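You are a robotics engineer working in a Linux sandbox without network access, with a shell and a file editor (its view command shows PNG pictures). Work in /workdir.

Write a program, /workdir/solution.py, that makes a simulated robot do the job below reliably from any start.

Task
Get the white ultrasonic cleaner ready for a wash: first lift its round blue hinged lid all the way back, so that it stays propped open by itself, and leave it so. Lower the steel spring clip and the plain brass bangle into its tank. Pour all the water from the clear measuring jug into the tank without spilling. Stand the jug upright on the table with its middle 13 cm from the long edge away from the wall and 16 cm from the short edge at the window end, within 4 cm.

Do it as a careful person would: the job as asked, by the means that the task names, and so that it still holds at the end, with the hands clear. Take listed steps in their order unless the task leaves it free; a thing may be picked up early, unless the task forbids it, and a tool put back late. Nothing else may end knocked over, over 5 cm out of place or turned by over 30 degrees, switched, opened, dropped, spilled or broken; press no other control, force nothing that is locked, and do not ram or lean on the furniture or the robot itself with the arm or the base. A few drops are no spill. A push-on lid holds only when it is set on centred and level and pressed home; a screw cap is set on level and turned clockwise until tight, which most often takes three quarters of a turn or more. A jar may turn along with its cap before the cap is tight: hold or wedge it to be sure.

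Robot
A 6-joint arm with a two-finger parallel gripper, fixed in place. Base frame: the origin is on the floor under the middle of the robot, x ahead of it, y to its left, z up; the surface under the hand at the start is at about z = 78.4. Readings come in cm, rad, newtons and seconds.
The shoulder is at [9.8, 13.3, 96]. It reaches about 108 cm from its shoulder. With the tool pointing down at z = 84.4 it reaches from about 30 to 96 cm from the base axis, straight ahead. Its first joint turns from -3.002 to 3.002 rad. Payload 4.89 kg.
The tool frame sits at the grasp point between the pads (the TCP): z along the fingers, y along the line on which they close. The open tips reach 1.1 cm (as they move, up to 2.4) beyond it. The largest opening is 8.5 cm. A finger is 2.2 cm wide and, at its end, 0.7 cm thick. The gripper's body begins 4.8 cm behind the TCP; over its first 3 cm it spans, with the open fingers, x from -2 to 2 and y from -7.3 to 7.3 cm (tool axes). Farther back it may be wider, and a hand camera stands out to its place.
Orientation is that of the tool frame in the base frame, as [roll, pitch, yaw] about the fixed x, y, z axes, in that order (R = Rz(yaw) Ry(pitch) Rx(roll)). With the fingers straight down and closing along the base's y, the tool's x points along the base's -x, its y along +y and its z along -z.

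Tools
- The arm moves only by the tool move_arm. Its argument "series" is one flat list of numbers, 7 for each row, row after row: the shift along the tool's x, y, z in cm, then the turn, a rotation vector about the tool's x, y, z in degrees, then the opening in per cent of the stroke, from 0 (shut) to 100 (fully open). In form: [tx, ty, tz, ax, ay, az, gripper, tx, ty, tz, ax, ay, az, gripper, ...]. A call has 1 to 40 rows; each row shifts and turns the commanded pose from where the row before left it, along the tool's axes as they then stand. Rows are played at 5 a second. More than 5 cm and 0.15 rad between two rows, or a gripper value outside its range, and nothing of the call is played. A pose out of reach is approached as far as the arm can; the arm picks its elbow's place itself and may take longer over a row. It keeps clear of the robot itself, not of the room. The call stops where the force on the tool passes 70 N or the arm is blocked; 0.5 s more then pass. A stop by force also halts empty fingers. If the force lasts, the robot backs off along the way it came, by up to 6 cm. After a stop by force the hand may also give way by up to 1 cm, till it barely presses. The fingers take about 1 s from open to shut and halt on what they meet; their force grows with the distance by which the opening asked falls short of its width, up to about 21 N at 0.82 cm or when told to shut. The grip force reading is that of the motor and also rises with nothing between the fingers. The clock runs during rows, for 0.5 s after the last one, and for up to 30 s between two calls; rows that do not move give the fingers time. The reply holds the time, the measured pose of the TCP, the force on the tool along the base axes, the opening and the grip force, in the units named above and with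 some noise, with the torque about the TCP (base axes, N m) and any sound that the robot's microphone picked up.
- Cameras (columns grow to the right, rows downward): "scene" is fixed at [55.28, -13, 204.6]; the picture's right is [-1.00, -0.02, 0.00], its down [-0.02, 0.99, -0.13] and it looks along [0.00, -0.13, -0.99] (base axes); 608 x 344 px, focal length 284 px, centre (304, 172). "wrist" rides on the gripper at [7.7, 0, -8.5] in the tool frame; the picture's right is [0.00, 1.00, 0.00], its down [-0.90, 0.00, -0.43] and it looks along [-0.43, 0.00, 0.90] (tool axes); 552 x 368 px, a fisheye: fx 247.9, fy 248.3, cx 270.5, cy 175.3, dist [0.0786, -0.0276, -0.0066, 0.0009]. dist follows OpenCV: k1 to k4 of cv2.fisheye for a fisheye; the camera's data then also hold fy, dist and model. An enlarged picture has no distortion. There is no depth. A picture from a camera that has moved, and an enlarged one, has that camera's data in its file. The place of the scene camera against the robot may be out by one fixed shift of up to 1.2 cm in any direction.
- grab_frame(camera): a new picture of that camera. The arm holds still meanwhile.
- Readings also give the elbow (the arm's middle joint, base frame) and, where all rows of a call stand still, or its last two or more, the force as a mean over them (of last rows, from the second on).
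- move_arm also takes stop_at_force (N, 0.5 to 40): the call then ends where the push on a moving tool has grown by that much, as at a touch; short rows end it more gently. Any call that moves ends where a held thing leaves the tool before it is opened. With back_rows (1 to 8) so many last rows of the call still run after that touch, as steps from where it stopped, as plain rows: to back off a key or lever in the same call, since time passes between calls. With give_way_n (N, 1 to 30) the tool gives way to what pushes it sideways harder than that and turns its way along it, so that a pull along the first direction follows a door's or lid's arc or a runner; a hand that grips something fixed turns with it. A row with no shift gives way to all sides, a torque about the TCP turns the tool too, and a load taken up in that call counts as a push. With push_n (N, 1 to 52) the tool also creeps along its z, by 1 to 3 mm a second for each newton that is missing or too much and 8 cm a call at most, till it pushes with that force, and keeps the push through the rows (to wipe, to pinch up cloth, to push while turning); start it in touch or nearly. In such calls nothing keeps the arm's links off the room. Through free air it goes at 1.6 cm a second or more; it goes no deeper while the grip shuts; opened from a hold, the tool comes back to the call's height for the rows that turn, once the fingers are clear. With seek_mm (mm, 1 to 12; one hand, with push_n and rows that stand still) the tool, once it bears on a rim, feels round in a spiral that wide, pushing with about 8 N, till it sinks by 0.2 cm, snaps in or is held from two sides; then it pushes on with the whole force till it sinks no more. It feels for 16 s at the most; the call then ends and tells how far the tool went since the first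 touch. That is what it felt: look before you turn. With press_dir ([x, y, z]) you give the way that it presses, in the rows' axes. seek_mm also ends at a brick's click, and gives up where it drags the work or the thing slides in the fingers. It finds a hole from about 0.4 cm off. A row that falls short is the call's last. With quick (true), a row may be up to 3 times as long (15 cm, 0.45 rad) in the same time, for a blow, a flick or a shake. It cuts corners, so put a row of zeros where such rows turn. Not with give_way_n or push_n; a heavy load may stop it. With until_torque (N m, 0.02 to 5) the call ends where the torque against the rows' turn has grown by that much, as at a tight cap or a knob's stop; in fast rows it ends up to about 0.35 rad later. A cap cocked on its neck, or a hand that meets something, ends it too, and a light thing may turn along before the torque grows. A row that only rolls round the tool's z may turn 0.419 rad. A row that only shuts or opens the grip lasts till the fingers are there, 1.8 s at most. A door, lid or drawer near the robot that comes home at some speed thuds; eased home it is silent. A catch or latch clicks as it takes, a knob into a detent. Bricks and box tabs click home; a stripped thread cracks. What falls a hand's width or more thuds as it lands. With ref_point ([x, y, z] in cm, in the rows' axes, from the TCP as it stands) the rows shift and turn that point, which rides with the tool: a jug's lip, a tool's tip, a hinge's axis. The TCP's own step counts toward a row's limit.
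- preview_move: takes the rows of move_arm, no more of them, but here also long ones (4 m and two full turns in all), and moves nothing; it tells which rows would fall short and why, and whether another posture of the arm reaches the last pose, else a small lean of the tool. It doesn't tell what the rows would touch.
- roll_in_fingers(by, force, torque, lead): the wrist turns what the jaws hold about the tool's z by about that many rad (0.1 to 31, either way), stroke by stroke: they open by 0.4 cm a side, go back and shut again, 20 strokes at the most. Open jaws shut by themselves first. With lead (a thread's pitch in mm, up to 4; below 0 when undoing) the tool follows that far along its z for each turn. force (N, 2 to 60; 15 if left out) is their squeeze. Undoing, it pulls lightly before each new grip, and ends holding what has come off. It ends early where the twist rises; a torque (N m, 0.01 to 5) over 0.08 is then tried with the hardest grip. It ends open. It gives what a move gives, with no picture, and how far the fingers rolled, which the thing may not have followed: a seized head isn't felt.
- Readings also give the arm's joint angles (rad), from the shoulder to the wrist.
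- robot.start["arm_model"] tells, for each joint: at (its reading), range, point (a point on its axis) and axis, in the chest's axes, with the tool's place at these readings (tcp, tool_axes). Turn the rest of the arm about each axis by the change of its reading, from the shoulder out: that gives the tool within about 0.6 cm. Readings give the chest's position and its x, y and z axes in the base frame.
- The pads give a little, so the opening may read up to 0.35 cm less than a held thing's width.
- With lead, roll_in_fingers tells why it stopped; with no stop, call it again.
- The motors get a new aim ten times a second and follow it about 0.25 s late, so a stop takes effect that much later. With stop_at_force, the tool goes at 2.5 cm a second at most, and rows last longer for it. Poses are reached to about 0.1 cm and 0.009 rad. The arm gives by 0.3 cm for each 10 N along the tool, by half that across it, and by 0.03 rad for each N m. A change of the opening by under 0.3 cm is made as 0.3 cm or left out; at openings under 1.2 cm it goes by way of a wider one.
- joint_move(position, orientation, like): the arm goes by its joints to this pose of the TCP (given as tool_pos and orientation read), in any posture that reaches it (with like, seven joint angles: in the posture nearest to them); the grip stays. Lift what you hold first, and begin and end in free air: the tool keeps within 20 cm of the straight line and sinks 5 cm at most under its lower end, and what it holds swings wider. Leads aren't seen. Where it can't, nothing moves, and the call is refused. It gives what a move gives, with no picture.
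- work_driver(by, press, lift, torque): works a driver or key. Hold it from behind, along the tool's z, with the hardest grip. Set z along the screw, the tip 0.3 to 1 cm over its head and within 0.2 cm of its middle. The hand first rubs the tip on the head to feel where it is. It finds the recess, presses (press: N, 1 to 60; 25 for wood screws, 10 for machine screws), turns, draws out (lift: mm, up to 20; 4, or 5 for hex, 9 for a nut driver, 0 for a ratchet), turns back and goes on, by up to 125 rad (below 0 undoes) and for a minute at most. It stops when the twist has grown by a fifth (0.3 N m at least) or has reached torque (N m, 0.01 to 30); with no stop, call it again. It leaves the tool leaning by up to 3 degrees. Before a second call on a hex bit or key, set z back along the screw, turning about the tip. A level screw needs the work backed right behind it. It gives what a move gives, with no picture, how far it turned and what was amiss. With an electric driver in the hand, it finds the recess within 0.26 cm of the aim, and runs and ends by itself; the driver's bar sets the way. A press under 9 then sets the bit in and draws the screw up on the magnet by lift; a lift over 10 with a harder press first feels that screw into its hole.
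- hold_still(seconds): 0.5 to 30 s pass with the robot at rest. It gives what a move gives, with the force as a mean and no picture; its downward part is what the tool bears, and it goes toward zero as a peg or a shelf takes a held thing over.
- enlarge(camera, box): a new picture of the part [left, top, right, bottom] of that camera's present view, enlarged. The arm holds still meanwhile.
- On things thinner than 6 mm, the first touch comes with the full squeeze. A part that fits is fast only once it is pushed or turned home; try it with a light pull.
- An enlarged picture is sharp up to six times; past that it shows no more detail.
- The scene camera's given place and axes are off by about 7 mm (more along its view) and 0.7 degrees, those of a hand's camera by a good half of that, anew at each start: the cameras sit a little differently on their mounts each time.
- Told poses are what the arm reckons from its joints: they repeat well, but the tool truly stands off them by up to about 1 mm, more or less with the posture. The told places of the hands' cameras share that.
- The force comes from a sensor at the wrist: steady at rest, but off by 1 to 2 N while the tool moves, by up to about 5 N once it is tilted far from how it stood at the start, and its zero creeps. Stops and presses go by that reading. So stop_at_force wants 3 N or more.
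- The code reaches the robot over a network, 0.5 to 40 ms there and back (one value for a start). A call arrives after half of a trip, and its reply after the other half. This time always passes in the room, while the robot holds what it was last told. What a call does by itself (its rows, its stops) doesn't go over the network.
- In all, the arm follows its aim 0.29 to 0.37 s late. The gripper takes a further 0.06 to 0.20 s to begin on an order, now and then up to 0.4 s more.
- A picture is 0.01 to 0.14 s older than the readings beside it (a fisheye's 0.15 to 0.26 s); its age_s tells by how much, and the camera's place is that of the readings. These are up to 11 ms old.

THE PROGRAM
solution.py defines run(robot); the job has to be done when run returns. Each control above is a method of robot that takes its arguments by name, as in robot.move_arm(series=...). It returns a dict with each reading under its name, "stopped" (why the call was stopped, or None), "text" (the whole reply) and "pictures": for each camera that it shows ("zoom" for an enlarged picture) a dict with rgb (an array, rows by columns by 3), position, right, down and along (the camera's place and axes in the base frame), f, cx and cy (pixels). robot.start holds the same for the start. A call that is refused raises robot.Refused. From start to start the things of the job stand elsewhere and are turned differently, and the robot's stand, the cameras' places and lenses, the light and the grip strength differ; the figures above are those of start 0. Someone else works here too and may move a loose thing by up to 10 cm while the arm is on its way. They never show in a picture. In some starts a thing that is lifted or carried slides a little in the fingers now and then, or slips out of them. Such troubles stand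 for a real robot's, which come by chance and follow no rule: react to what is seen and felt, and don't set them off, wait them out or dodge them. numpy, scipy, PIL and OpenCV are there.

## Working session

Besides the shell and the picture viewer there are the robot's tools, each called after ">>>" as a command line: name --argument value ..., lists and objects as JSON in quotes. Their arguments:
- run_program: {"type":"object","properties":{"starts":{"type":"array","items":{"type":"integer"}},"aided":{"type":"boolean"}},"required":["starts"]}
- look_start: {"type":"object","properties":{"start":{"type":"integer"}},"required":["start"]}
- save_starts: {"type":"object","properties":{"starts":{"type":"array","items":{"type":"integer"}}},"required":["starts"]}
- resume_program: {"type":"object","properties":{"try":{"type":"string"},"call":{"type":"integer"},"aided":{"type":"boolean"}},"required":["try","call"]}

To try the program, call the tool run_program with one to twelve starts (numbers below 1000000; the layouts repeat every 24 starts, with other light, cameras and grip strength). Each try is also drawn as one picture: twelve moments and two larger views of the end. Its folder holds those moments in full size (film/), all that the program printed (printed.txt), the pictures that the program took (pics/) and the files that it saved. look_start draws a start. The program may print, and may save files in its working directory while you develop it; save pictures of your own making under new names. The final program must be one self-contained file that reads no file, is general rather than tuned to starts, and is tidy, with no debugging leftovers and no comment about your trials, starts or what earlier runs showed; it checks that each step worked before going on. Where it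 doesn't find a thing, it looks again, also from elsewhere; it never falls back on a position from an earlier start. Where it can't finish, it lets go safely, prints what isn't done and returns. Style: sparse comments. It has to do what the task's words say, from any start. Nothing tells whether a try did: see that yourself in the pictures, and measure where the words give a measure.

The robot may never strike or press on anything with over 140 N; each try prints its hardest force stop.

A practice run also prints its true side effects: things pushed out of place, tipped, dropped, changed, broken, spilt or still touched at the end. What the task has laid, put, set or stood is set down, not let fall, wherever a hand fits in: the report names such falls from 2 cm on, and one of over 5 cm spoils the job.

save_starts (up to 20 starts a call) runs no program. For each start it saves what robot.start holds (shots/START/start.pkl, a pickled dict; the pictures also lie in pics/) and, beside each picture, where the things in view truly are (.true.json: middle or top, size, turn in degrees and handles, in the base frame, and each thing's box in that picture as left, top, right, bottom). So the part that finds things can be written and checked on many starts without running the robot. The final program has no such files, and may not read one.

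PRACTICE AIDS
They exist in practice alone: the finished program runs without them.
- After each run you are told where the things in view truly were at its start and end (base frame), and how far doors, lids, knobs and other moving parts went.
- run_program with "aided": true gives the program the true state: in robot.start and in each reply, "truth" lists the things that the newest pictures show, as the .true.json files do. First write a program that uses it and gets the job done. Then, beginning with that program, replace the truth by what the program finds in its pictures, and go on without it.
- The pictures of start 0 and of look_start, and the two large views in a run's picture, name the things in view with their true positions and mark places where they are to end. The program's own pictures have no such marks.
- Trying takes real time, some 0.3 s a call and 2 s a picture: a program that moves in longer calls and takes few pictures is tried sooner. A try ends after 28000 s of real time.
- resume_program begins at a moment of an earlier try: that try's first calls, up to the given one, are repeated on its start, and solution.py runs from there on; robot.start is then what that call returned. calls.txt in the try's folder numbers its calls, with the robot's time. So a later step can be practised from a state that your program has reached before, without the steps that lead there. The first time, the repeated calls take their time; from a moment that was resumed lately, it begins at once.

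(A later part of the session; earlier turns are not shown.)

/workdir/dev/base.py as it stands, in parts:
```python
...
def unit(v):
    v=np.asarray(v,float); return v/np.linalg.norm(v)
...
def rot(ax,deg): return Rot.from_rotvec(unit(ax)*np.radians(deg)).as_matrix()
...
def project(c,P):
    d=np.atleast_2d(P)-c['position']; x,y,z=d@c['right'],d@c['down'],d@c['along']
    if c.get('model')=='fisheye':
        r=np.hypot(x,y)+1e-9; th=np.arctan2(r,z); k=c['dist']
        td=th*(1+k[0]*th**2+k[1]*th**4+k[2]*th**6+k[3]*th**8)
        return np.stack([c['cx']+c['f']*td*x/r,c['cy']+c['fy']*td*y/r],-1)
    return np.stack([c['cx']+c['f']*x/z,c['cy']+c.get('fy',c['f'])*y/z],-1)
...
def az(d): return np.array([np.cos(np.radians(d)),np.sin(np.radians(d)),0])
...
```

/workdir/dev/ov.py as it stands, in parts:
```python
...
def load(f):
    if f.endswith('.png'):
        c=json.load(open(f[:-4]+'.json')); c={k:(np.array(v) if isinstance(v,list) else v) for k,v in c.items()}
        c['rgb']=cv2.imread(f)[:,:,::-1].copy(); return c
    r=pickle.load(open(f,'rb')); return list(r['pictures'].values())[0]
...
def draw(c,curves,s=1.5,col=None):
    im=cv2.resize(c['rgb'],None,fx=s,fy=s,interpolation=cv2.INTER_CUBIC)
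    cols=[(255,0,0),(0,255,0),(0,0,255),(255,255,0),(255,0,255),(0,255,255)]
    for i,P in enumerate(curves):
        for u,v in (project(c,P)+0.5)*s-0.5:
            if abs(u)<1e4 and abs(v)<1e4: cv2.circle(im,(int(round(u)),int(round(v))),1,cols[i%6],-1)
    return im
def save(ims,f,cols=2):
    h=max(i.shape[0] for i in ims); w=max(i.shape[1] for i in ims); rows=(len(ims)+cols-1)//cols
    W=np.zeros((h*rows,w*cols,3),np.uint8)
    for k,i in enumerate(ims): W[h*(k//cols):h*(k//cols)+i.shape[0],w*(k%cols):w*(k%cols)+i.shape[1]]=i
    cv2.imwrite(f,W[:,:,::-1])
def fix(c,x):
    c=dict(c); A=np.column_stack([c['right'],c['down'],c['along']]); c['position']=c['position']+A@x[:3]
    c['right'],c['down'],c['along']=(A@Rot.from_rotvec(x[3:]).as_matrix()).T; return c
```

>>> run_program --starts '[0,7,8]' --aided true

```text
start 0: the program ran to its end; ended at 72 s after 57 calls; force stops 0; side effects: bath lid was not taken as far as it goes; picture: runs/008_start0/film.png
truly, at the start (base frame, cm): lid of the ultrasonic cleaner middle [62.9, -24.0, 89.0], turned to -0.0 degrees (shut 0.0, open 102.0); ultrasonic cleaner middle [61.6, -24.0, 83.3], turned -90.0 degrees; brass bangle middle [39.5, -21.9, 78.4], turned 150.0 degrees; water jug middle [70.5, -45.7, 85.2], turned -63.0 degrees; work table middle [62.5, 25.0, 39.0], turned -90.0 degrees
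truly, at the end (base frame, cm): lid of the ultrasonic cleaner middle [62.9, -24.0, 89.0], turned to -0.0 degrees (shut 0.0, open 102.0); spring clip middle [75.5, 26.4, 78.8], turned -90.0 degrees; ultrasonic cleaner middle [61.6, -24.0, 83.3], turned -90.0 degrees; brass bangle middle [39.5, -21.9, 78.4], turned 150.0 degrees; water jug middle [70.5, -45.7, 85.2], turned -63.0 degrees; work table middle [62.5, 25.0, 39.0], turned -90.0 degrees; jaw of the spring clip middle [74.6, 26.2, 79.7], turned to -0.0 degrees (shut 0.0, open 32.0); short piece of tan leather cord middle [69.2, 20.5, 81.7]; copper brown leather cord middle [69.2, 20.4, 81.6]; blue lid of the bead box middle [80.6, 24.7, 78.8], turned -90.0 degrees; tied coil of black cord middle [69.1, 20.1, 80.1], turned -90.0 degrees; spool of black waxed thread middle [65.1, 27.2, 80.4], turned -90.0 degrees; banded hank of black cord middle [67.1, 16.6, 80.9], turned -90.0 degrees; blue tape measure middle [66.7, 34.6, 79.3], its own corners [[67.2, 34.5, 78.7], [67.8, 35.7, 78.7], [67.8, 35.7, 80.0], [67.2, 34.5, 80.0]], 14% lying open; bead box middle [63.0, 25.0, 80.5], turned -90.0 degrees; banded hank of black cord middle [67.1, 16.6, 79.4], turned -90.0 degrees
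truly, parts that move: lid of the ultrasonic cleaner turns from 0 (shut) to 102 (open) degrees: -0 at the start, -0 to -0 on the way, -0 at the end; start key of the ultrasonic cleaner slides from 0 (shut) to 2 (open) mm: -0 at the start, -0 to -0 on the way, -0 at the end; bead scale tare button slides from 0 (shut) to 2 (open) mm: -0 at the start, -0 to -0 on the way, -0 at the end; desk lamp switch slides from 0 (shut) to 2 (open) mm: -0 at the start, -0 to -0 on the way, -0 at the end; jaw of the spring clip turns from 0 (shut) to 32 (open) degrees: -0 at the start, -0 to -0 on the way, -0 at the end
0 q [-0.995, -0.096, 0.0, 2.121, 2.016, 1.576, -2.56]
t 35.4 p [50.88, -23.93, 111.07] err [-0.02  0.07  0.07] F [-0.7, -0.1, 0.4] T [0.0, -0.1, 0.0] op 8.51 0.0 q [-0.756, -0.003, 0.0, 1.658, 1.662, 1.573, -0.752]
jug0 [-0.80161032  0.55835657  1.01933883  1.5776954   1.57079633 -0.19074508]
t 37.3 p [65.55, -42.19, 107.46] err [ 0.04  0.02 -0.11] F [0.5, -0.3, -0.1] T [0.02, 0.06, 0.0] op 8.51 0.1 q [-0.801, 0.56, 0.0, 1.018, 1.576, 1.569, -0.194]
jug1 [-0.93046496  0.44264324  1.26665329  1.81425791  1.43109425 -0.92311463]
t 40.0 p [60.98, -45.72, 106.29] err [ 0.02 -0.02  0.08] F [0.0, 0.0, 0.6] T [-0.01, 0.02, 0.02] op 8.51 0.0 q [-0.932, 0.442, 0.0, 1.267, 1.817, 1.428, -0.925]
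jug2 [-0.69930111  0.44321449  1.27774522  1.8725934   1.65755329  0.51583498]
t 43.5 p [67.24, -36.74, 106.18] err [ 0.   -0.   -0.03] F [-0.3, -0.2, 0.2] T [0.01, -0.05, 0.03] op 8.51 0.2 q [-0.698, 0.445, 0.0, 1.276, 1.869, 1.66, 0.517]
jug3 [-0.77963532  0.9552205   0.26187654  1.01054874  1.60572636 -0.16514947]
t 46.4 p [69.1, -44.74, 108.36] err [ 0.01 -0.03 -0.04] F [-0.5, 0.0, -0.4] T [0.0, -0.05, -0.01] op 8.51 0.1 q [-0.778, 0.949, 0.0, 0.272, 1.019, 1.607, -0.166]
t 49.5 p [50.86, -23.89, 111.05] err [-0.04  0.11  0.05] F [0.2, -0.4, 0.3] T [0.07, 0.01, 0.01] op 8.51 0.1 q [-0.756, 0.0, 0.0, 1.655, 1.653, 1.571, -0.759]
clip0 [0.18492736 0.63590702 1.3314557  1.96736272 1.57079633 0.18492736]
t 53.9 p [73.76, 26.17, 91.02] err [ 0.04 -0.13  0.17] F [0.2, -0.5, 0.4] T [0.07, 0.01, 0.01] op 8.51 0.0 q [0.182, 0.634, 0.0, 1.328, 1.962, 1.567, 0.182]
clip1 [0.15784827 0.95465843 0.70965439 1.3192484  1.51700702 0.14847249]
t 57.1 p [77.76, 26.35, 90.83] err [0.05 0.05 0.05] F [0.1, -0.3, -0.1] T [0.01, 0.03, -0.01] op 8.51 0.1 q [0.159, 0.96, 0.0, 0.698, 1.311, 1.517, 0.15]
clip2 [ 0.15733834  0.65350812  1.30145365  1.95496176  1.57079633 -1.23892506]
t 61.0 p [75.21, 24.56, 90.78] err [ 0.02  0.02 -0.07] F [0.3, 0.2, 0.2] T [-0.04, 0.03, 0.01] op 8.51 0.1 q [0.157, 0.654, 0.0, 1.3, 1.955, 1.569, -1.237]
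clip3 [0.20452646 0.67529529 1.26400605 1.93930134 1.57079633 1.42625693]
t 66.4 p [74.83, 27.94, 90.82] err [-0.06 -0.03 -0.03] F [-0.2, -0.1, -0.4] T [0.02, -0.06, 0.01] op 8.51 0.1 q [0.204, 0.674, 0.0, 1.269, 1.944, 1.571, 1.429]
clip4 [ 0.16492729  0.70125203  1.21895679  1.92020882  1.57079633 -2.45306659]
t 70.7 p [76.37, 26.12, 90.8] err [-0.67  0.71 -0.05] F [-0.2, 0.4, 0.2] T [-0.07, -0.02, 0.01] op 8.51 0.1 q [0.176, 0.691, 0.0, 1.237, 1.93, 1.573, 3.065]

start 7: the program ran to its end; ended at 72 s after 57 calls; force stops 0; side effects: bath lid was not taken as far as it goes; picture: runs/008_start7/film.png
truly, at the start (base frame, cm): lid of the ultrasonic cleaner middle [65.0, 31.0, 89.0], turned to -0.0 degrees (shut 0.0, open 102.0); ultrasonic cleaner middle [64.1, 30.1, 83.3], turned -45.0 degrees; brass bangle middle [53.7, 9.5, 78.4], turned 100.0 degrees; water jug middle [87.8, 21.1, 85.2], turned 159.0 degrees; work table middle [30.1, 65.4, 39.0], turned -45.0 degrees
truly, at the end (base frame, cm): lid of the ultrasonic cleaner middle [65.0, 31.0, 89.0], turned to -0.0 degrees (shut 0.0, open 102.0); spring clip middle [38.3, 75.5, 78.8], turned -45.0 degrees; ultrasonic cleaner middle [64.1, 30.1, 83.3], turned -45.0 degrees; brass bangle middle [53.7, 9.5, 78.4], turned 100.0 degrees; water jug middle [87.8, 21.1, 85.2], turned 159.0 degrees; work table middle [30.1, 65.4, 39.0], turned -45.0 degrees; jaw of the spring clip middle [37.8, 74.8, 79.7], turned to -0.0 degrees (shut 0.0, open 32.0); short piece of tan leather cord middle [38.0, 67.0, 81.7]; copper brown leather cord middle [38.0, 66.9, 81.6]; blue lid of the bead box middle [43.1, 78.0, 78.8], turned -45.0 degrees; tied coil of black cord middle [38.2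, 66.7, 80.1], turned -45.0 degrees; spool of black waxed thread middle [30.3, 68.8, 80.4], turned -45.0 degrees; banded hank of black cord middle [39.2, 62.7, 80.9], turned -45.0 degrees; blue tape measure middle [26.2, 75.2, 79.3], its own corners [[26.7, 75.4, 78.7], [26.3, 76.7, 78.7], [26.3, 76.7, 80.0], [26.6, 75.4, 80.0]], 14% lying open; bead box middle [30.4, 65.8, 80.5], turned -45.0 degrees; banded hank of black cord middle [39.3, 62.7, 79.4], turned -45.0 degrees
truly, parts that move: lid of the ultrasonic cleaner turns from 0 (shut) to 102 (open) degrees: -0 at the start, -0 to -0 on the way, -0 at the end; start key of the ultrasonic cleaner slides from 0 (shut) to 2 (open) mm: -0 at the start, -0 to -0 on the way, -0 at the end; bead scale tare button slides from 0 (shut) to 2 (open) mm: -0 at the start, -0 to -0 on the way, -0 at the end; desk lamp switch slides from 0 (shut) to 2 (open) mm: -0 at the start, -0 to -0 on the way, -0 at the end; jaw of the spring clip turns from 0 (shut) to 32 (open) degrees: -0 at the start, -0 to -0 on the way, -0 at the end
   0.11015146  1.91125434  2.0214058   1.57079633 -2.50585079]
t 33.6 p [57.48, 5.85, 97.0] err [0.08 0.05 0.03] F [-0.2, 0.3, 0.5] T [-0.05, -0.05, 0.01] op 8.52 0.1 q [-0.147, 0.115, 0.0, 1.904, 2.012, 1.576, -2.505]
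t 37.7 p [56.46, 22.5, 111.03] err [-0.05 -0.01  0.03] F [0.0, -0.4, 0.1] T [0.06, -0.02, 0.01] op 8.52 0.0 q [0.178, 0.106, 0.0, 1.543, 1.651, 1.576, -0.602]
jug0 [ 0.0867404   0.72738423  0.74039803  1.46778226  1.57079633 -0.08779252]
t 39.5 p [81.86, 20.12, 107.5] err [ 0.06  0.08 -0.07] F [0.0, -0.2, 0.6] T [0.0, -0.03, 0.01] op 8.52 0.1 q [0.087, 0.73, 0.0, 0.738, 1.468, 1.569, -0.091]
jug1 [-0.02803254  0.56429643  1.08499441  1.76984177  1.4442779  -0.80578534]
t 42.2 p [81.04, 14.44, 106.2] err [-0.02  0.08 -0.01] F [0.1, -0.1, 0.1] T [0.0, 0.03, 0.01] op 8.52 0.0 q [-0.028, 0.564, 0.0, 1.086, 1.77, 1.44, -0.808]
jug2 [0.18898826 0.60403203 1.02688125 1.7729127  1.67261839 0.61807283]
t 45.6 p [79.15, 25.07, 106.18] err [-0.01 -0.06 -0.03] F [0.3, -0.9, 0.2] T [0.14, 0.05, 0.02] op 8.52 0.0 q [0.187, 0.602, 0.0, 1.031, 1.777, 1.67, 0.623]
jug3 None
t 48.3 p [84.31, 21.87, 107.75] err [-1.79  1.07 -0.65] F [0.1, -0.1, 0.3] T [0.02, 0.01, 0.02] op 8.52 0.1 q [0.11, 1.075, 0.0, 0.058, 1.025, 1.583, 0.087]
t 51.5 p [56.36, 22.52, 111.12] err [-0.15  0.01  0.12] F [-0.1, -0.6, 0.2] T [0.09, -0.01, 0.02] op 8.52 0.0 q [0.176, 0.106, 0.0, 1.541, 1.646, 1.576, -0.609]
clip0 [1.00677648 0.83061632 0.98789324 1.81850956 1.57079633 0.22137832]
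t 55.0 p [37.13, 74.44, 90.92] err [0.02 0.19 0.07] F [0.1, 0.0, 0.1] T [0.01, 0.03, 0.01] op 8.52 0.0 q [1.009, 0.84, 0.0, 0.965, 1.796, 1.573, 0.225]
clip1 None
t 57.3 p [39.52, 76.49, 90.84] err [-0.41 -0.58  0.06] F [0.1, -0.4, 0.3] T [0.06, 0.01, 0.0] op 8.52 0.1 q [0.979, 1.283, 0.0, 0.065, 1.079, 1.511, 0.187]
clip2 [ 0.98141659  0.8510668   0.95043584  1.80150264  1.57079633 -1.20024498]
t 61.1 p [39.32, 74.0, 90.87] err [-0.08 -0.05  0.02] F [0.2, 0.2, 0.4] T [-0.03, 0.02, 0.0] op 8.52 0.0 q [0.981, 0.85, 0.0, 0.951, 1.798, 1.566, -1.201]
clip3 [1.02376745 0.88026155 0.89655087 1.77681242 1.57079633 1.46009976]
t 66.6 p [36.78, 76.3, 90.82] err [ 0.02  0.04 -0.03] F [0.3, -0.1, 0.3] T [0.02, 0.05, 0.01] op 8.52 0.0 q [1.025, 0.881, 0.0, 0.895, 1.777, 1.574, 1.461]
clip4 [ 0.98734085  0.91216633  0.83712514  1.74929147  1.57079633 -2.41605119]
t 70.8 p [39.09, 75.98, 90.9] err [-1.    0.01  0.05] F [0.4, 0.1, 0.6] T [-0.02, 0.03, 0.01] op 8.52 0.1 q [0.997, 0.902, 0.0, 0.853, 1.752, 1.569, 3.06]

start 8: the program ran to its end; ended at 71 s after 57 calls; force stops 0; side effects: bath lid was not taken as far as it goes; picture: runs/008_start8/film.png
truly, at the start (base frame, cm): lid of the ultrasonic cleaner middle [62.9, -29.0, 89.0], turned to -0.0 degrees (shut 0.0, open 102.0); ultrasonic cleaner middle [61.6, -29.0, 83.3], turned -90.0 degrees; brass bangle middle [25.8, -17.4, 78.4], turned 6.0 degrees; water jug middle [72.1, -48.1, 85.2], turned -151.0 degrees; work table middle [62.5, 20.0, 39.0], turned -90.0 degrees
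truly, at the end (base frame, cm): lid of the ultrasonic cleaner middle [62.9, -29.0, 89.0], turned to -0.0 degrees (shut 0.0, open 102.0); spring clip middle [75.5, 21.3, 78.8], turned -90.0 degrees; ultrasonic cleaner middle [61.6, -29.0, 83.3], turned -90.0 degrees; brass bangle middle [25.8, -17.4, 78.4], turned 6.0 degrees; water jug middle [72.1, -48.1, 85.2], turned -151.0 degrees; work table middle [62.5, 20.0, 39.0], turned -90.0 degrees; jaw of the spring clip middle [74.6, 21.2, 79.7], turned to -0.0 degrees (shut 0.0, open 32.0); short piece of tan leather cord middle [69.2, 15.5, 81.7]; blue lid of the bead box middle [80.6, 19.7, 78.8], turned -90.0 degrees; copper brown leather cord middle [69.2, 15.4, 81.6]; tied coil of black cord middle [69.2, 15.1, 80.1], turned -90.0 degrees; spool of black waxed thread middle [65.1, 22.2, 80.4], turned -90.0 degrees; banded hank of black cord middle [67.1, 11.6, 80.9], turned -90.0 degrees; blue tape measure middle [66.7, 29.6, 79.3], its own corners [[67.2, 29.5, 78.7], [67.9, 30.6, 78.7], [67.8, 30.7, 80.0], [67.2, 29.5, 80.0]], 14% lying open; banded hank of black cord middle [67.2, 11.6, 79.4], turned -90.0 degrees; bead box middle [63.0, 20.0, 80.5], turned -90.0 degrees
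truly, parts that move: lid of the ultrasonic cleaner turns from 0 (shut) to 102 (open) degrees: -0 at the start, -0 to -0 on the way, -0 at the end; start key of the ultrasonic cleaner slides from 0 (shut) to 2 (open) mm: -0 at the start, -0 to -0 on the way, -0 at the end; bead scale tare button slides from 0 (shut) to 2 (open) mm: -0 at the start, -0 to -0 on the way, -0 at the end; desk lamp switch slides from 0 (shut) to 2 (open) mm: -0 at the start, -0 to -0 on the way, -0 at the end; jaw of the spring clip turns from 0 (shut) to 32 (open) degrees: -0 at the start, -0 to -0 on the way, -0 at the end
 [ 0.02  0.07 -0.02] F [-0.5, 0.5, 0.1] T [-0.09, -0.05, -0.01] op 8.52 0.1 q [-1.304, -0.496, 0.0, 2.382, 1.883, 1.581, -2.873]
t 36.4 p [50.84, -28.91, 111.05] err [-0.06  0.09  0.05] F [-0.1, 0.6, -0.2] T [-0.1, 0.0, 0.0] op 8.52 0.2 q [-0.827, 0.058, 0.0, 1.593, 1.656, 1.569, -0.834]
jug0 [-0.80858629  0.63746747  0.89194677  1.52941424  1.57079633 -0.19772105]
t 38.3 p [67.03, -44.71, 107.6] err [-0.08 -0.1   0.03] F [-0.4, 0.4, 0.0] T [-0.09, -0.06, 0.03] op 8.52 0.1 q [-0.81, 0.641, 0.0, 0.883, 1.52, 1.573, -0.195]
jug1 [-0.93262519  0.51375143  1.15973667  1.77814713  1.43086825 -0.92528419]
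t 41.0 p [62.64, -48.12, 106.19] err [ 0.08 -0.02 -0.02] F [0.5, 1.4, 0.1] T [-0.21, 0.08, -0.03] op 8.52 0.0 q [-0.932, 0.513, 0.0, 1.162, 1.784, 1.429, -0.927]
jug2 [-0.71089906  0.50810114  1.18060795  1.84132973  1.6557957   0.50432857]
t 44.5 p [68.84, -39.09, 106.25] err [0.   0.05 0.04] F [0.8, 0.6, 0.4] T [-0.09, 0.12, 0.01] op 8.52 0.0 q [-0.712, 0.506, 0.0, 1.183, 1.845, 1.653, 0.506]
jug3 None
t 47.6 p [70.46, -46.24, 108.14] err [-0.23  0.87 -0.26] F [-0.5, -0.4, 0.0] T [0.03, -0.07, -0.01] op 8.52 0.1 q [-0.782, 1.061, 0.0, 0.063, 0.958, 1.602, -0.105]
t 50.7 p [50.83, -29.03, 111.02] err [-0.07 -0.03  0.02] F [0.1, 0.0, 0.1] T [-0.01, 0.05, 0.01] op 8.52 0.1 q [-0.827, 0.063, 0.0, 1.59, 1.653, 1.571, -0.834]
clip0 [0.1148414  0.59869566 1.39412137 1.99281703 1.57079633 0.1148414 ]
t 54.2 p [73.89, 21.27, 90.92] err [ 0.17 -0.03  0.07] F [-0.3, 0.6, 0.3] T [-0.11, -0.06, 0.01] op 8.52 0.1 q [0.113, 0.602, 0.0, 1.388, 1.988, 1.571, 0.119]
clip1 [0.09765561 0.905607   0.80102508 1.35909837 1.53744302 0.09180034]
t 56.5 p [77.65, 21.28, 90.71] err [-0.06 -0.02 -0.07] F [-0.7, -1.7, -0.6] T [0.22, -0.04, -0.1] op 8.52 0.1 q [0.096, 0.906, 0.0, 0.803, 1.36, 1.536, 0.086]
clip2 [ 0.08783154  0.61901262  1.36003712  1.97904973  1.57079633 -1.30843186]
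t 60.4 p [75.2, 19.52, 90.94] err [ 0.01 -0.02  0.09] F [0.4, 0.5, 0.3] T [-0.09, 0.08, 0.01] op 8.52 0.1 q [0.087, 0.618, 0.0, 1.36, 1.977, 1.573, -1.311]
clip3 [0.13631623 0.63533973 1.33241889 1.96775862 1.57079633 1.35804671]
t 65.9 p [74.89, 22.97, 90.95] err [-0.  -0.   0.1] F [0.3, 0.0, 0.0] T [-0.02, 0.03, 0.0] op 8.52 0.0 q [0.138, 0.635, 0.0, 1.328, 1.962, 1.576, 1.363]
clip4 [ 0.09744585  0.66511226  1.28155071  1.94666296  1.57079633 -2.52054803]
t 70.4 p [76.5, 21.0, 90.8] err [-0.54  0.59 -0.05] F [-0.1, 0.6, 0.4] T [-0.1, 0.0, 0.02] op 8.52 0.1 q [0.105, 0.658, 0.0, 1.295, 1.951, 1.567, 3.06]
```

```bash
cd /workdir; cat >> dev/ov.py <<'E'
def ortho(c,origin,z,half,res,ang=0):
    n=int(2*half/res); g=(np.arange(n)-(n-1)/2)*res; X,Y=np.meshgrid(g,g); u=az(ang); v=np.cross(UP,u)
    P=np.array([origin[0],origin[1],z])+X.reshape(-1,1)*u+Y.reshape(-1,1)*v
    uv=project(c,P).reshape(n,n,2).astype(np.float32)
    return cv2.remap(c['rgb'],uv[...,0],uv[...,1],cv2.INTER_LINEAR)
def truth(f):
    return {t['name']:t for t in pickle.load(open(f,'rb'))['truth']}
E
cat > dev/t5.py <<'E'
exec(open('/workdir/dev/ov.py').read())
ims=[]
for s in (0,7,8):
    for n in ('lid0','lid3','jug0','clip0'):
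        ims.append(cv2.resize(load(f'runs/008_start{s}/{n}.pkl')['rgb'],(480,480),interpolation=cv2.INTER_AREA))
save(ims,'pics/a.png',4)
E
python3 dev/t5.py
```

```text
(no output)
```

View /workdir/pics/a.png

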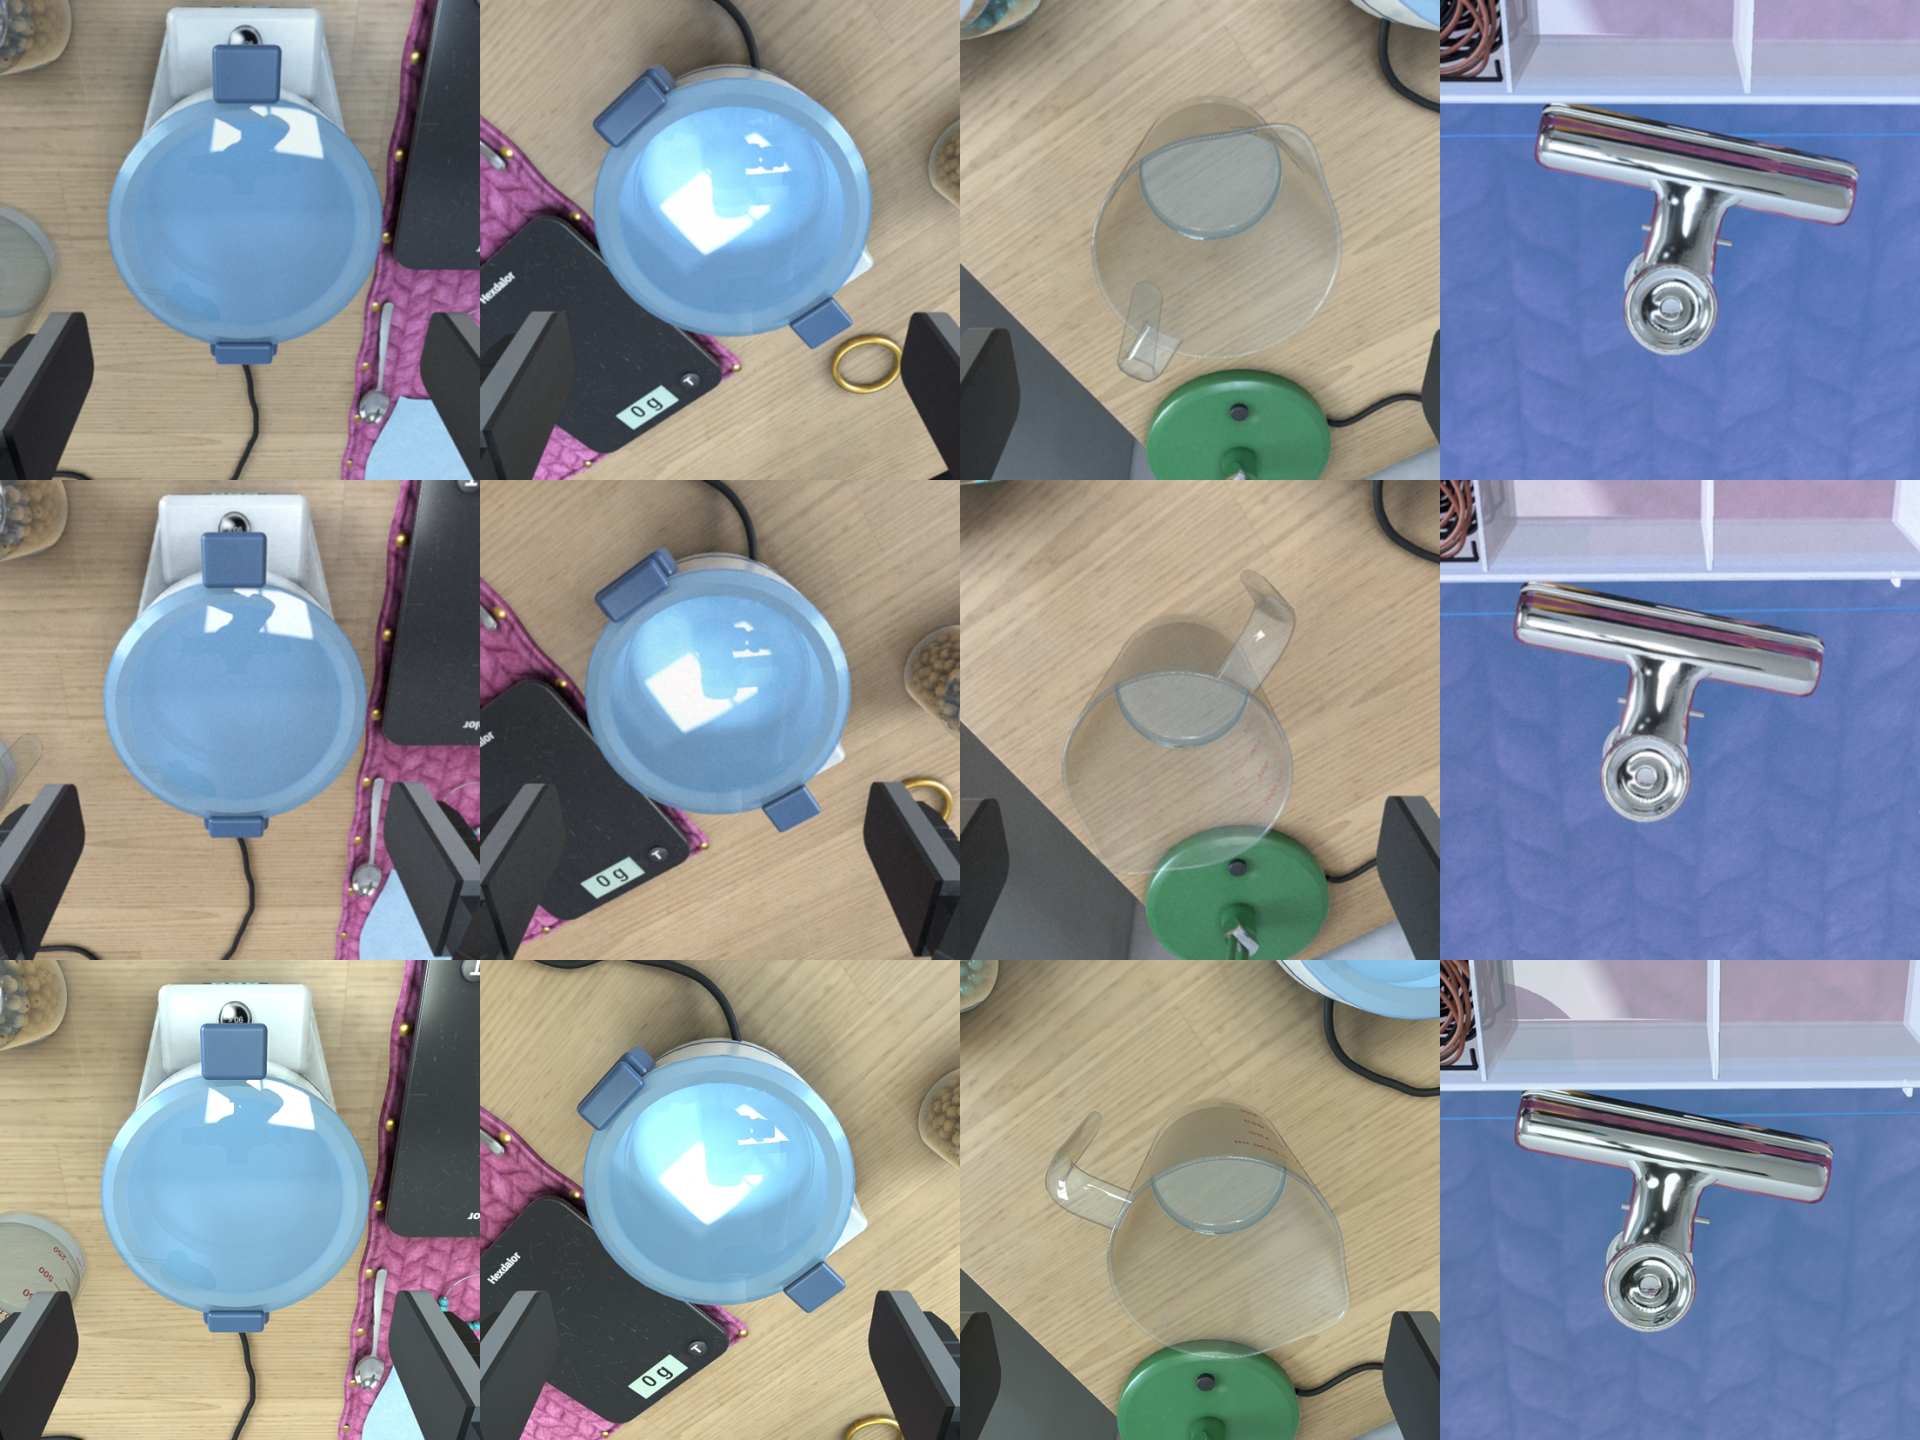

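```bash
cd /workdir; cat >> dev/ov.py <<'E'
from scipy.optimize import least_squares
def poly(pts,step=0.3):
    pts=np.array(pts,float); P=[];T=[]
    for a,b in zip(pts[:-1],pts[1:]):
        n=max(1,int(round(np.linalg.norm(b-a)/step))) if step<5 else int(step)
        for k in range(n): P.append(a+(b-a)*(k+.5)/n); T.append(unit(b-a))
    return np.array(P),np.array(T)
def arc(c,r,a0,a1,n):
    t=np.radians(np.linspace(a0,a1,n)); return np.array(c)+np.stack([r*np.cos(t),r*np.sin(t),0*t],-1),np.stack([-np.sin(t),np.cos(t),0*t],-1)
def cat(*ms): return np.concatenate([m[0] for m in ms]),np.concatenate([m[1] for m in ms])
def snap(c,P,T,w):
    uv=project(c,P); t=project(c,P+0.05*T)-uv; t/=np.linalg.norm(t,axis=1)[:,None]; n=np.stack([-t[:,1],t[:,0]],-1)
    s=np.arange(-w-1,w+1.01,0.5); G=(uv[:,None]+s[None,:,None]*n[:,None]).astype(np.float32)
    if 'bl' not in c: c['bl']=cv2.GaussianBlur(c['rgb'].astype(np.float32),(0,0),1.0)
    pr=cv2.remap(c['bl'],G[...,0],G[...,1],cv2.INTER_LINEAR,borderMode=cv2.BORDER_REPLICATE)
    g=np.linalg.norm(pr[:,4:]-pr[:,:-4],axis=2); s=s[2:-2]
    k=np.argmax(np.sqrt(g)*np.exp(-0.5*(s/w)**2),1)
    return uv+s[k][:,None]*n,n,g[np.arange(len(k)),k]
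def fit(views,model,x0,prior,ws=(14,8,4,3,3)):
    x=np.array(x0,float); prior=np.array(prior,float)
    for c in views: c['bl']=cv2.GaussianBlur(c['rgb'].astype(np.float32),(0,0),1.0)
    for w in ws:
        S=[snap(*model(x,i,c),w) for i,c in enumerate(views)]
        def res(x):
            out=[]
            for i,c in enumerate(views):
                cc,P,T=model(x,i,c); out.append(((project(cc,P)-S[i][0])*S[i][1]).sum(1)*(S[i][2]>4))
            return np.concatenate(out+[(x-x0)/prior*0.5])
        r=least_squares(res,x,loss='cauchy',f_scale=w/4,x_scale=prior,max_nfev=15); x=r.x
    return x,np.median(abs(r.fun))
E
cat > dev/t6.py <<'E'
exec(open('/workdir/dev/ov.py').read())
np.set_printoptions(precision=3,suppress=True,linewidth=200)
def lidm(d):
    r,zl,t0,tw,zt,h1,hw,zh=d
    return cat(arc([0,0,zl],r,22,160,36),arc([0,0,zl],r,200,338,36),poly([[-7.9,tw,zt],[-t0+.3,tw,zt]],8),poly([[-7.9,-tw,zt],[-t0+.3,-tw,zt]],8),poly([[-t0,-tw+.3,zt],[-t0,tw-.3,zt]],10),
       poly([[7.7,hw,zh],[h1-.3,hw,zh]],5),poly([[7.7,-hw,zh],[h1-.3,-hw,zh]],5))
ims=[]; cals={}
for s in (0,7,8):
    vs=[load(f'runs/008_start{s}/lid{k}.pkl') for k in range(7)]; T=truth(f'runs/008_start{s}/lid0.pkl')
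    L=T['lid of the ultrasonic cleaner']; ang=T['ultrasonic cleaner']['yaw']+90
    def model(x,i,c):
        P,Tn=lidm(x[9:]); R=rot(UP,x[8]); return fix(c,x[:6]),P@R.T+[x[6],x[7],0],Tn@R.T
    x0=np.array([0,0,0,0,0,0,*L['centre'][:2],ang,7.55,88.9,10,1.6,89.05,8.9,2.1,89.3])
    x,e=fit(vs,model,x0,[.4]*3+[.007]*3+[.5,.5,2]+[.3,.3,.3,.2,.3,.3,.3,.3],ws=(20,14,10,6,4,3,3))
    print(s,x[:3],np.degrees(x[3:6]),x[6:9]-x0[6:9],x[9:],e); cals[s]=x[:6]
    for i in (0,3): cc,P,_=model(x,i,vs[i]); ims.append(draw(cc,[P],1.1))
pickle.dump(cals,open('dev/cals.pkl','wb'))
save(ims,'pics/a.png',3)
E
python3 dev/t6.py
```

```text
0 [-0.505  0.28   0.881] [ 0.     0.419 -0.247] [ 0.108 -0.14   0.258] [ 7.617 88.794  9.84   1.618 88.963  8.903  1.851 89.093] 0.4517101308837856
7 [ 0.069  0.461 -0.386] [ 0.044  0.613 -0.311] [0.062 0.142 0.641] [ 7.642 88.899  9.84   1.592 89.142  8.91   1.854 89.206] 0.3528160010741545
8 [ 0.216 -0.07   0.112] [ 0.374  0.099 -0.442] [ 0.114 -0.04   0.461] [ 7.6   89.031  9.818  1.629 89.12   8.902  1.84  89.322] 0.48091360208193146
```

View /workdir/pics/a.png

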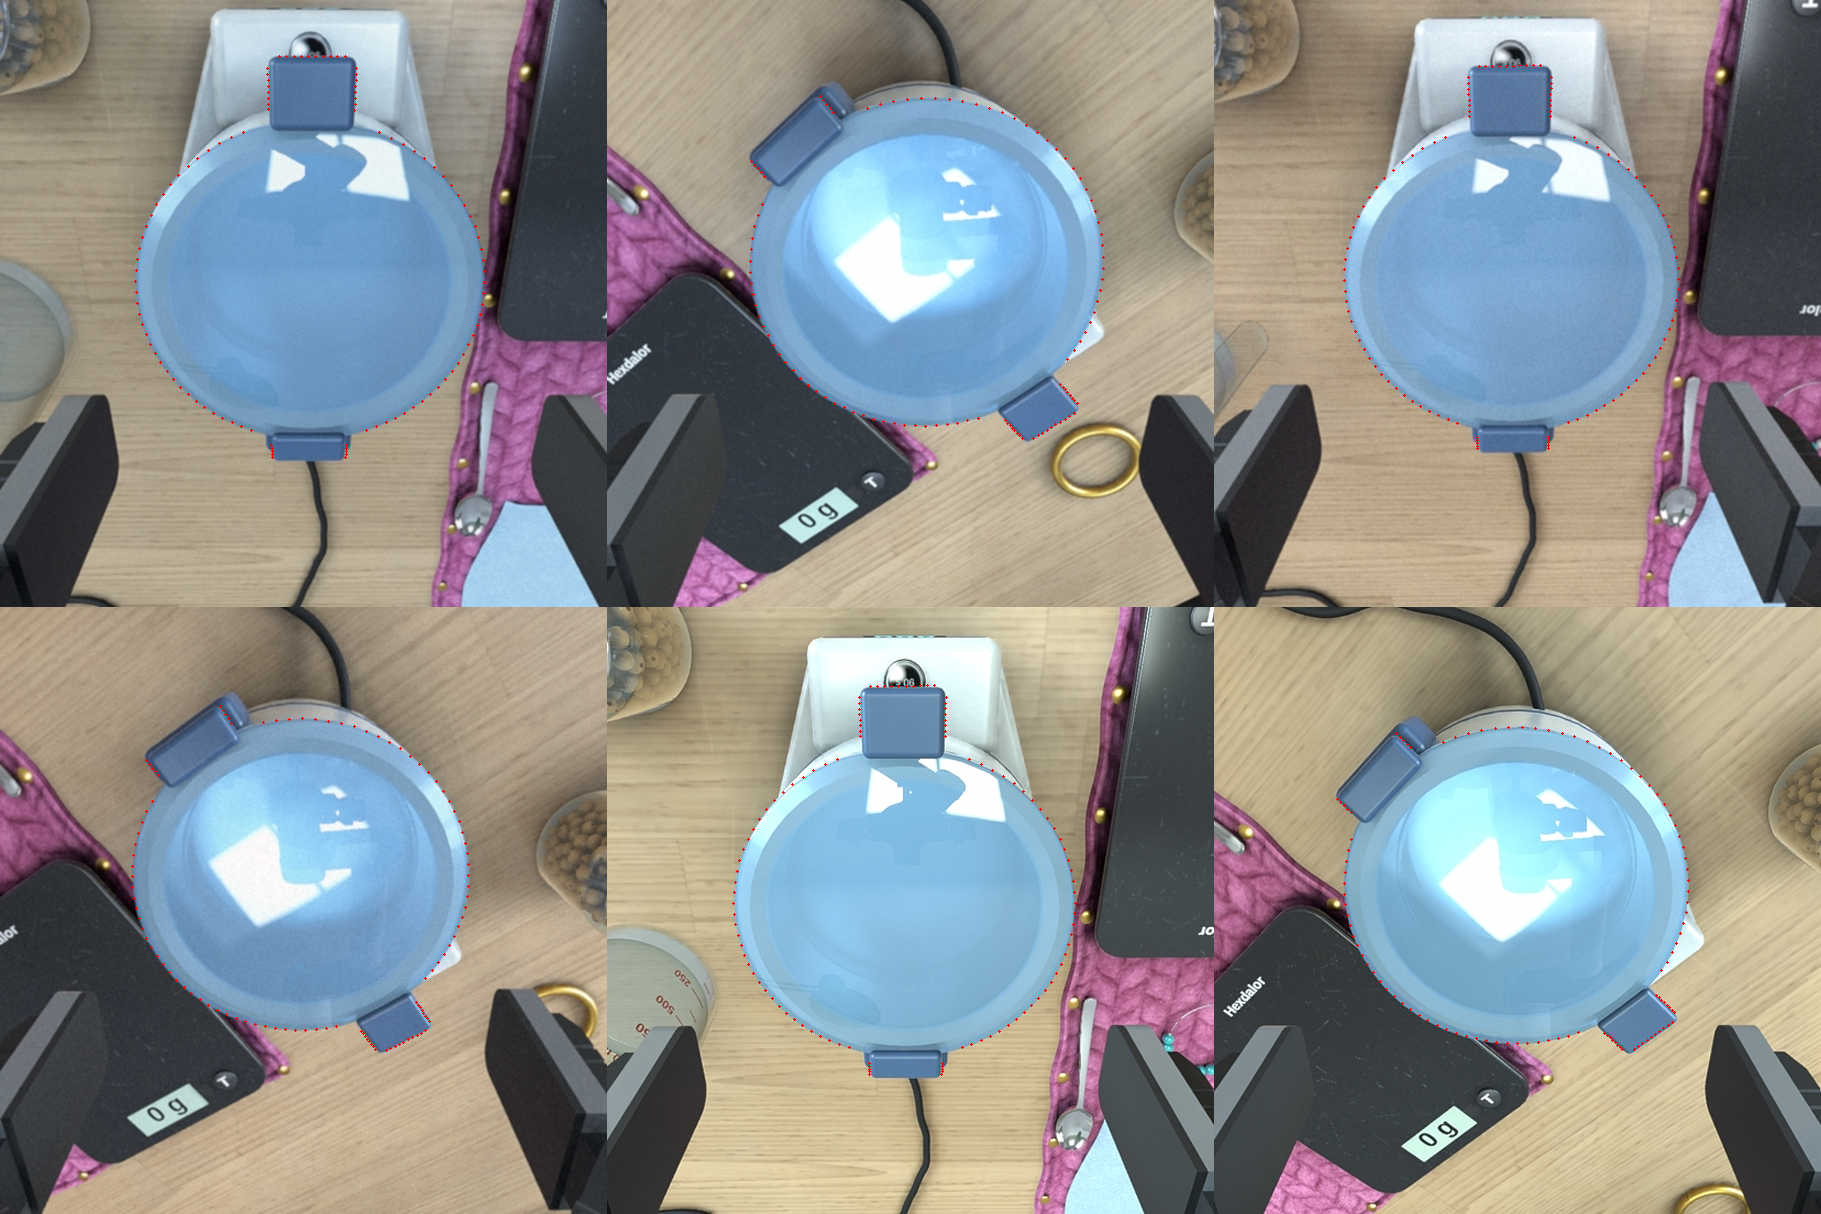

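```bash
cd /workdir; cat > dev/t7.py <<'E'
exec(open('/workdir/dev/t6.py').read().split("ims=[]")[0])
cals={}
for s in (0,7,8):
    vs=[load(f'runs/008_start{s}/lid{k}.pkl') for k in range(7)]; T=truth(f'runs/008_start{s}/lid0.pkl')
    L=T['lid of the ultrasonic cleaner']; ang=T['ultrasonic cleaner']['yaw']+90
    M=lidm([7.62,88.9,9.83,1.61,89.07,8.9,1.85,89.2])
    def model(x,i,c):
        R=rot(UP,x[8]); return fix(c,x[:6]),M[0]@R.T+[x[6],x[7],0],M[1]@R.T
    x0=np.array([0,0,0,0,0,0,*L['centre'][:2],ang])
    x,e=fit(vs,model,x0,[.4]*3+[.007]*3+[.5,.5,.02],ws=(20,14,10,6,4,3,3))
    print(s,x[:3],np.degrees(x[3:6]),x[6:9]-x0[6:9],e); cals[s]=x[:6]
pickle.dump(cals,open('dev/cals.pkl','wb'))
ims=[]
for s in (0,7,8):
    T=truth(f'runs/008_start{s}/jug0.pkl'); J=T['water jug']; h=az(J['yaw']); c0=np.array(J['centre'])-h*0.9
    for k in (0,3):
        c=fix(load(f'runs/008_start{s}/jug{k}.pkl'),cals[s]); im=ortho(c,c0,92.4,11,22/600,J['yaw']+180)
        for g in range(-10,11,2):
            p=int(299.5+g*600/22); im[p,::6]=(255,0,0); im[::6,p]=(255,0,0)
        ims.append(im)
save(ims,'pics/a.png',3)
ims=[]
for s,k,z in [(0,0,79.3),(0,1,79.3),(0,2,79.3),(0,1,80.6),(7,0,80.6),(8,2,80.6)]:
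    T=truth(f'runs/008_start{s}/clip{k}.pkl'); J=T['jaw of the spring clip']; ang=np.degrees(np.arctan2(J['axis'][1],J['axis'][0]))-90
    c=fix(load(f'runs/008_start{s}/clip{k}.pkl'),cals[s]); im=ortho(c,J['pivot'],z,5,10/600,ang)
    for g in range(-4,5,1):
        p=int(299.5+g*60); im[p,::6]=(255,0,0); im[::6,p]=(255,0,0)
    ims.append(im)
save(ims,'pics/b.png',3)
E
python3 dev/t7.py
```

```text
0 [-0.489  0.308  0.782] [-0.032  0.375 -0.013] [ 0.105 -0.141  0.004] 0.47673875630968465
7 [ 0.095  0.458 -0.311] [0.048 0.532 0.358] [0.063 0.134 0.021] 0.47477909250921924
8 [ 0.231 -0.14   0.163] [0.344 0.051 0.022] [ 0.114 -0.045  0.004] 0.4886690942789707
```

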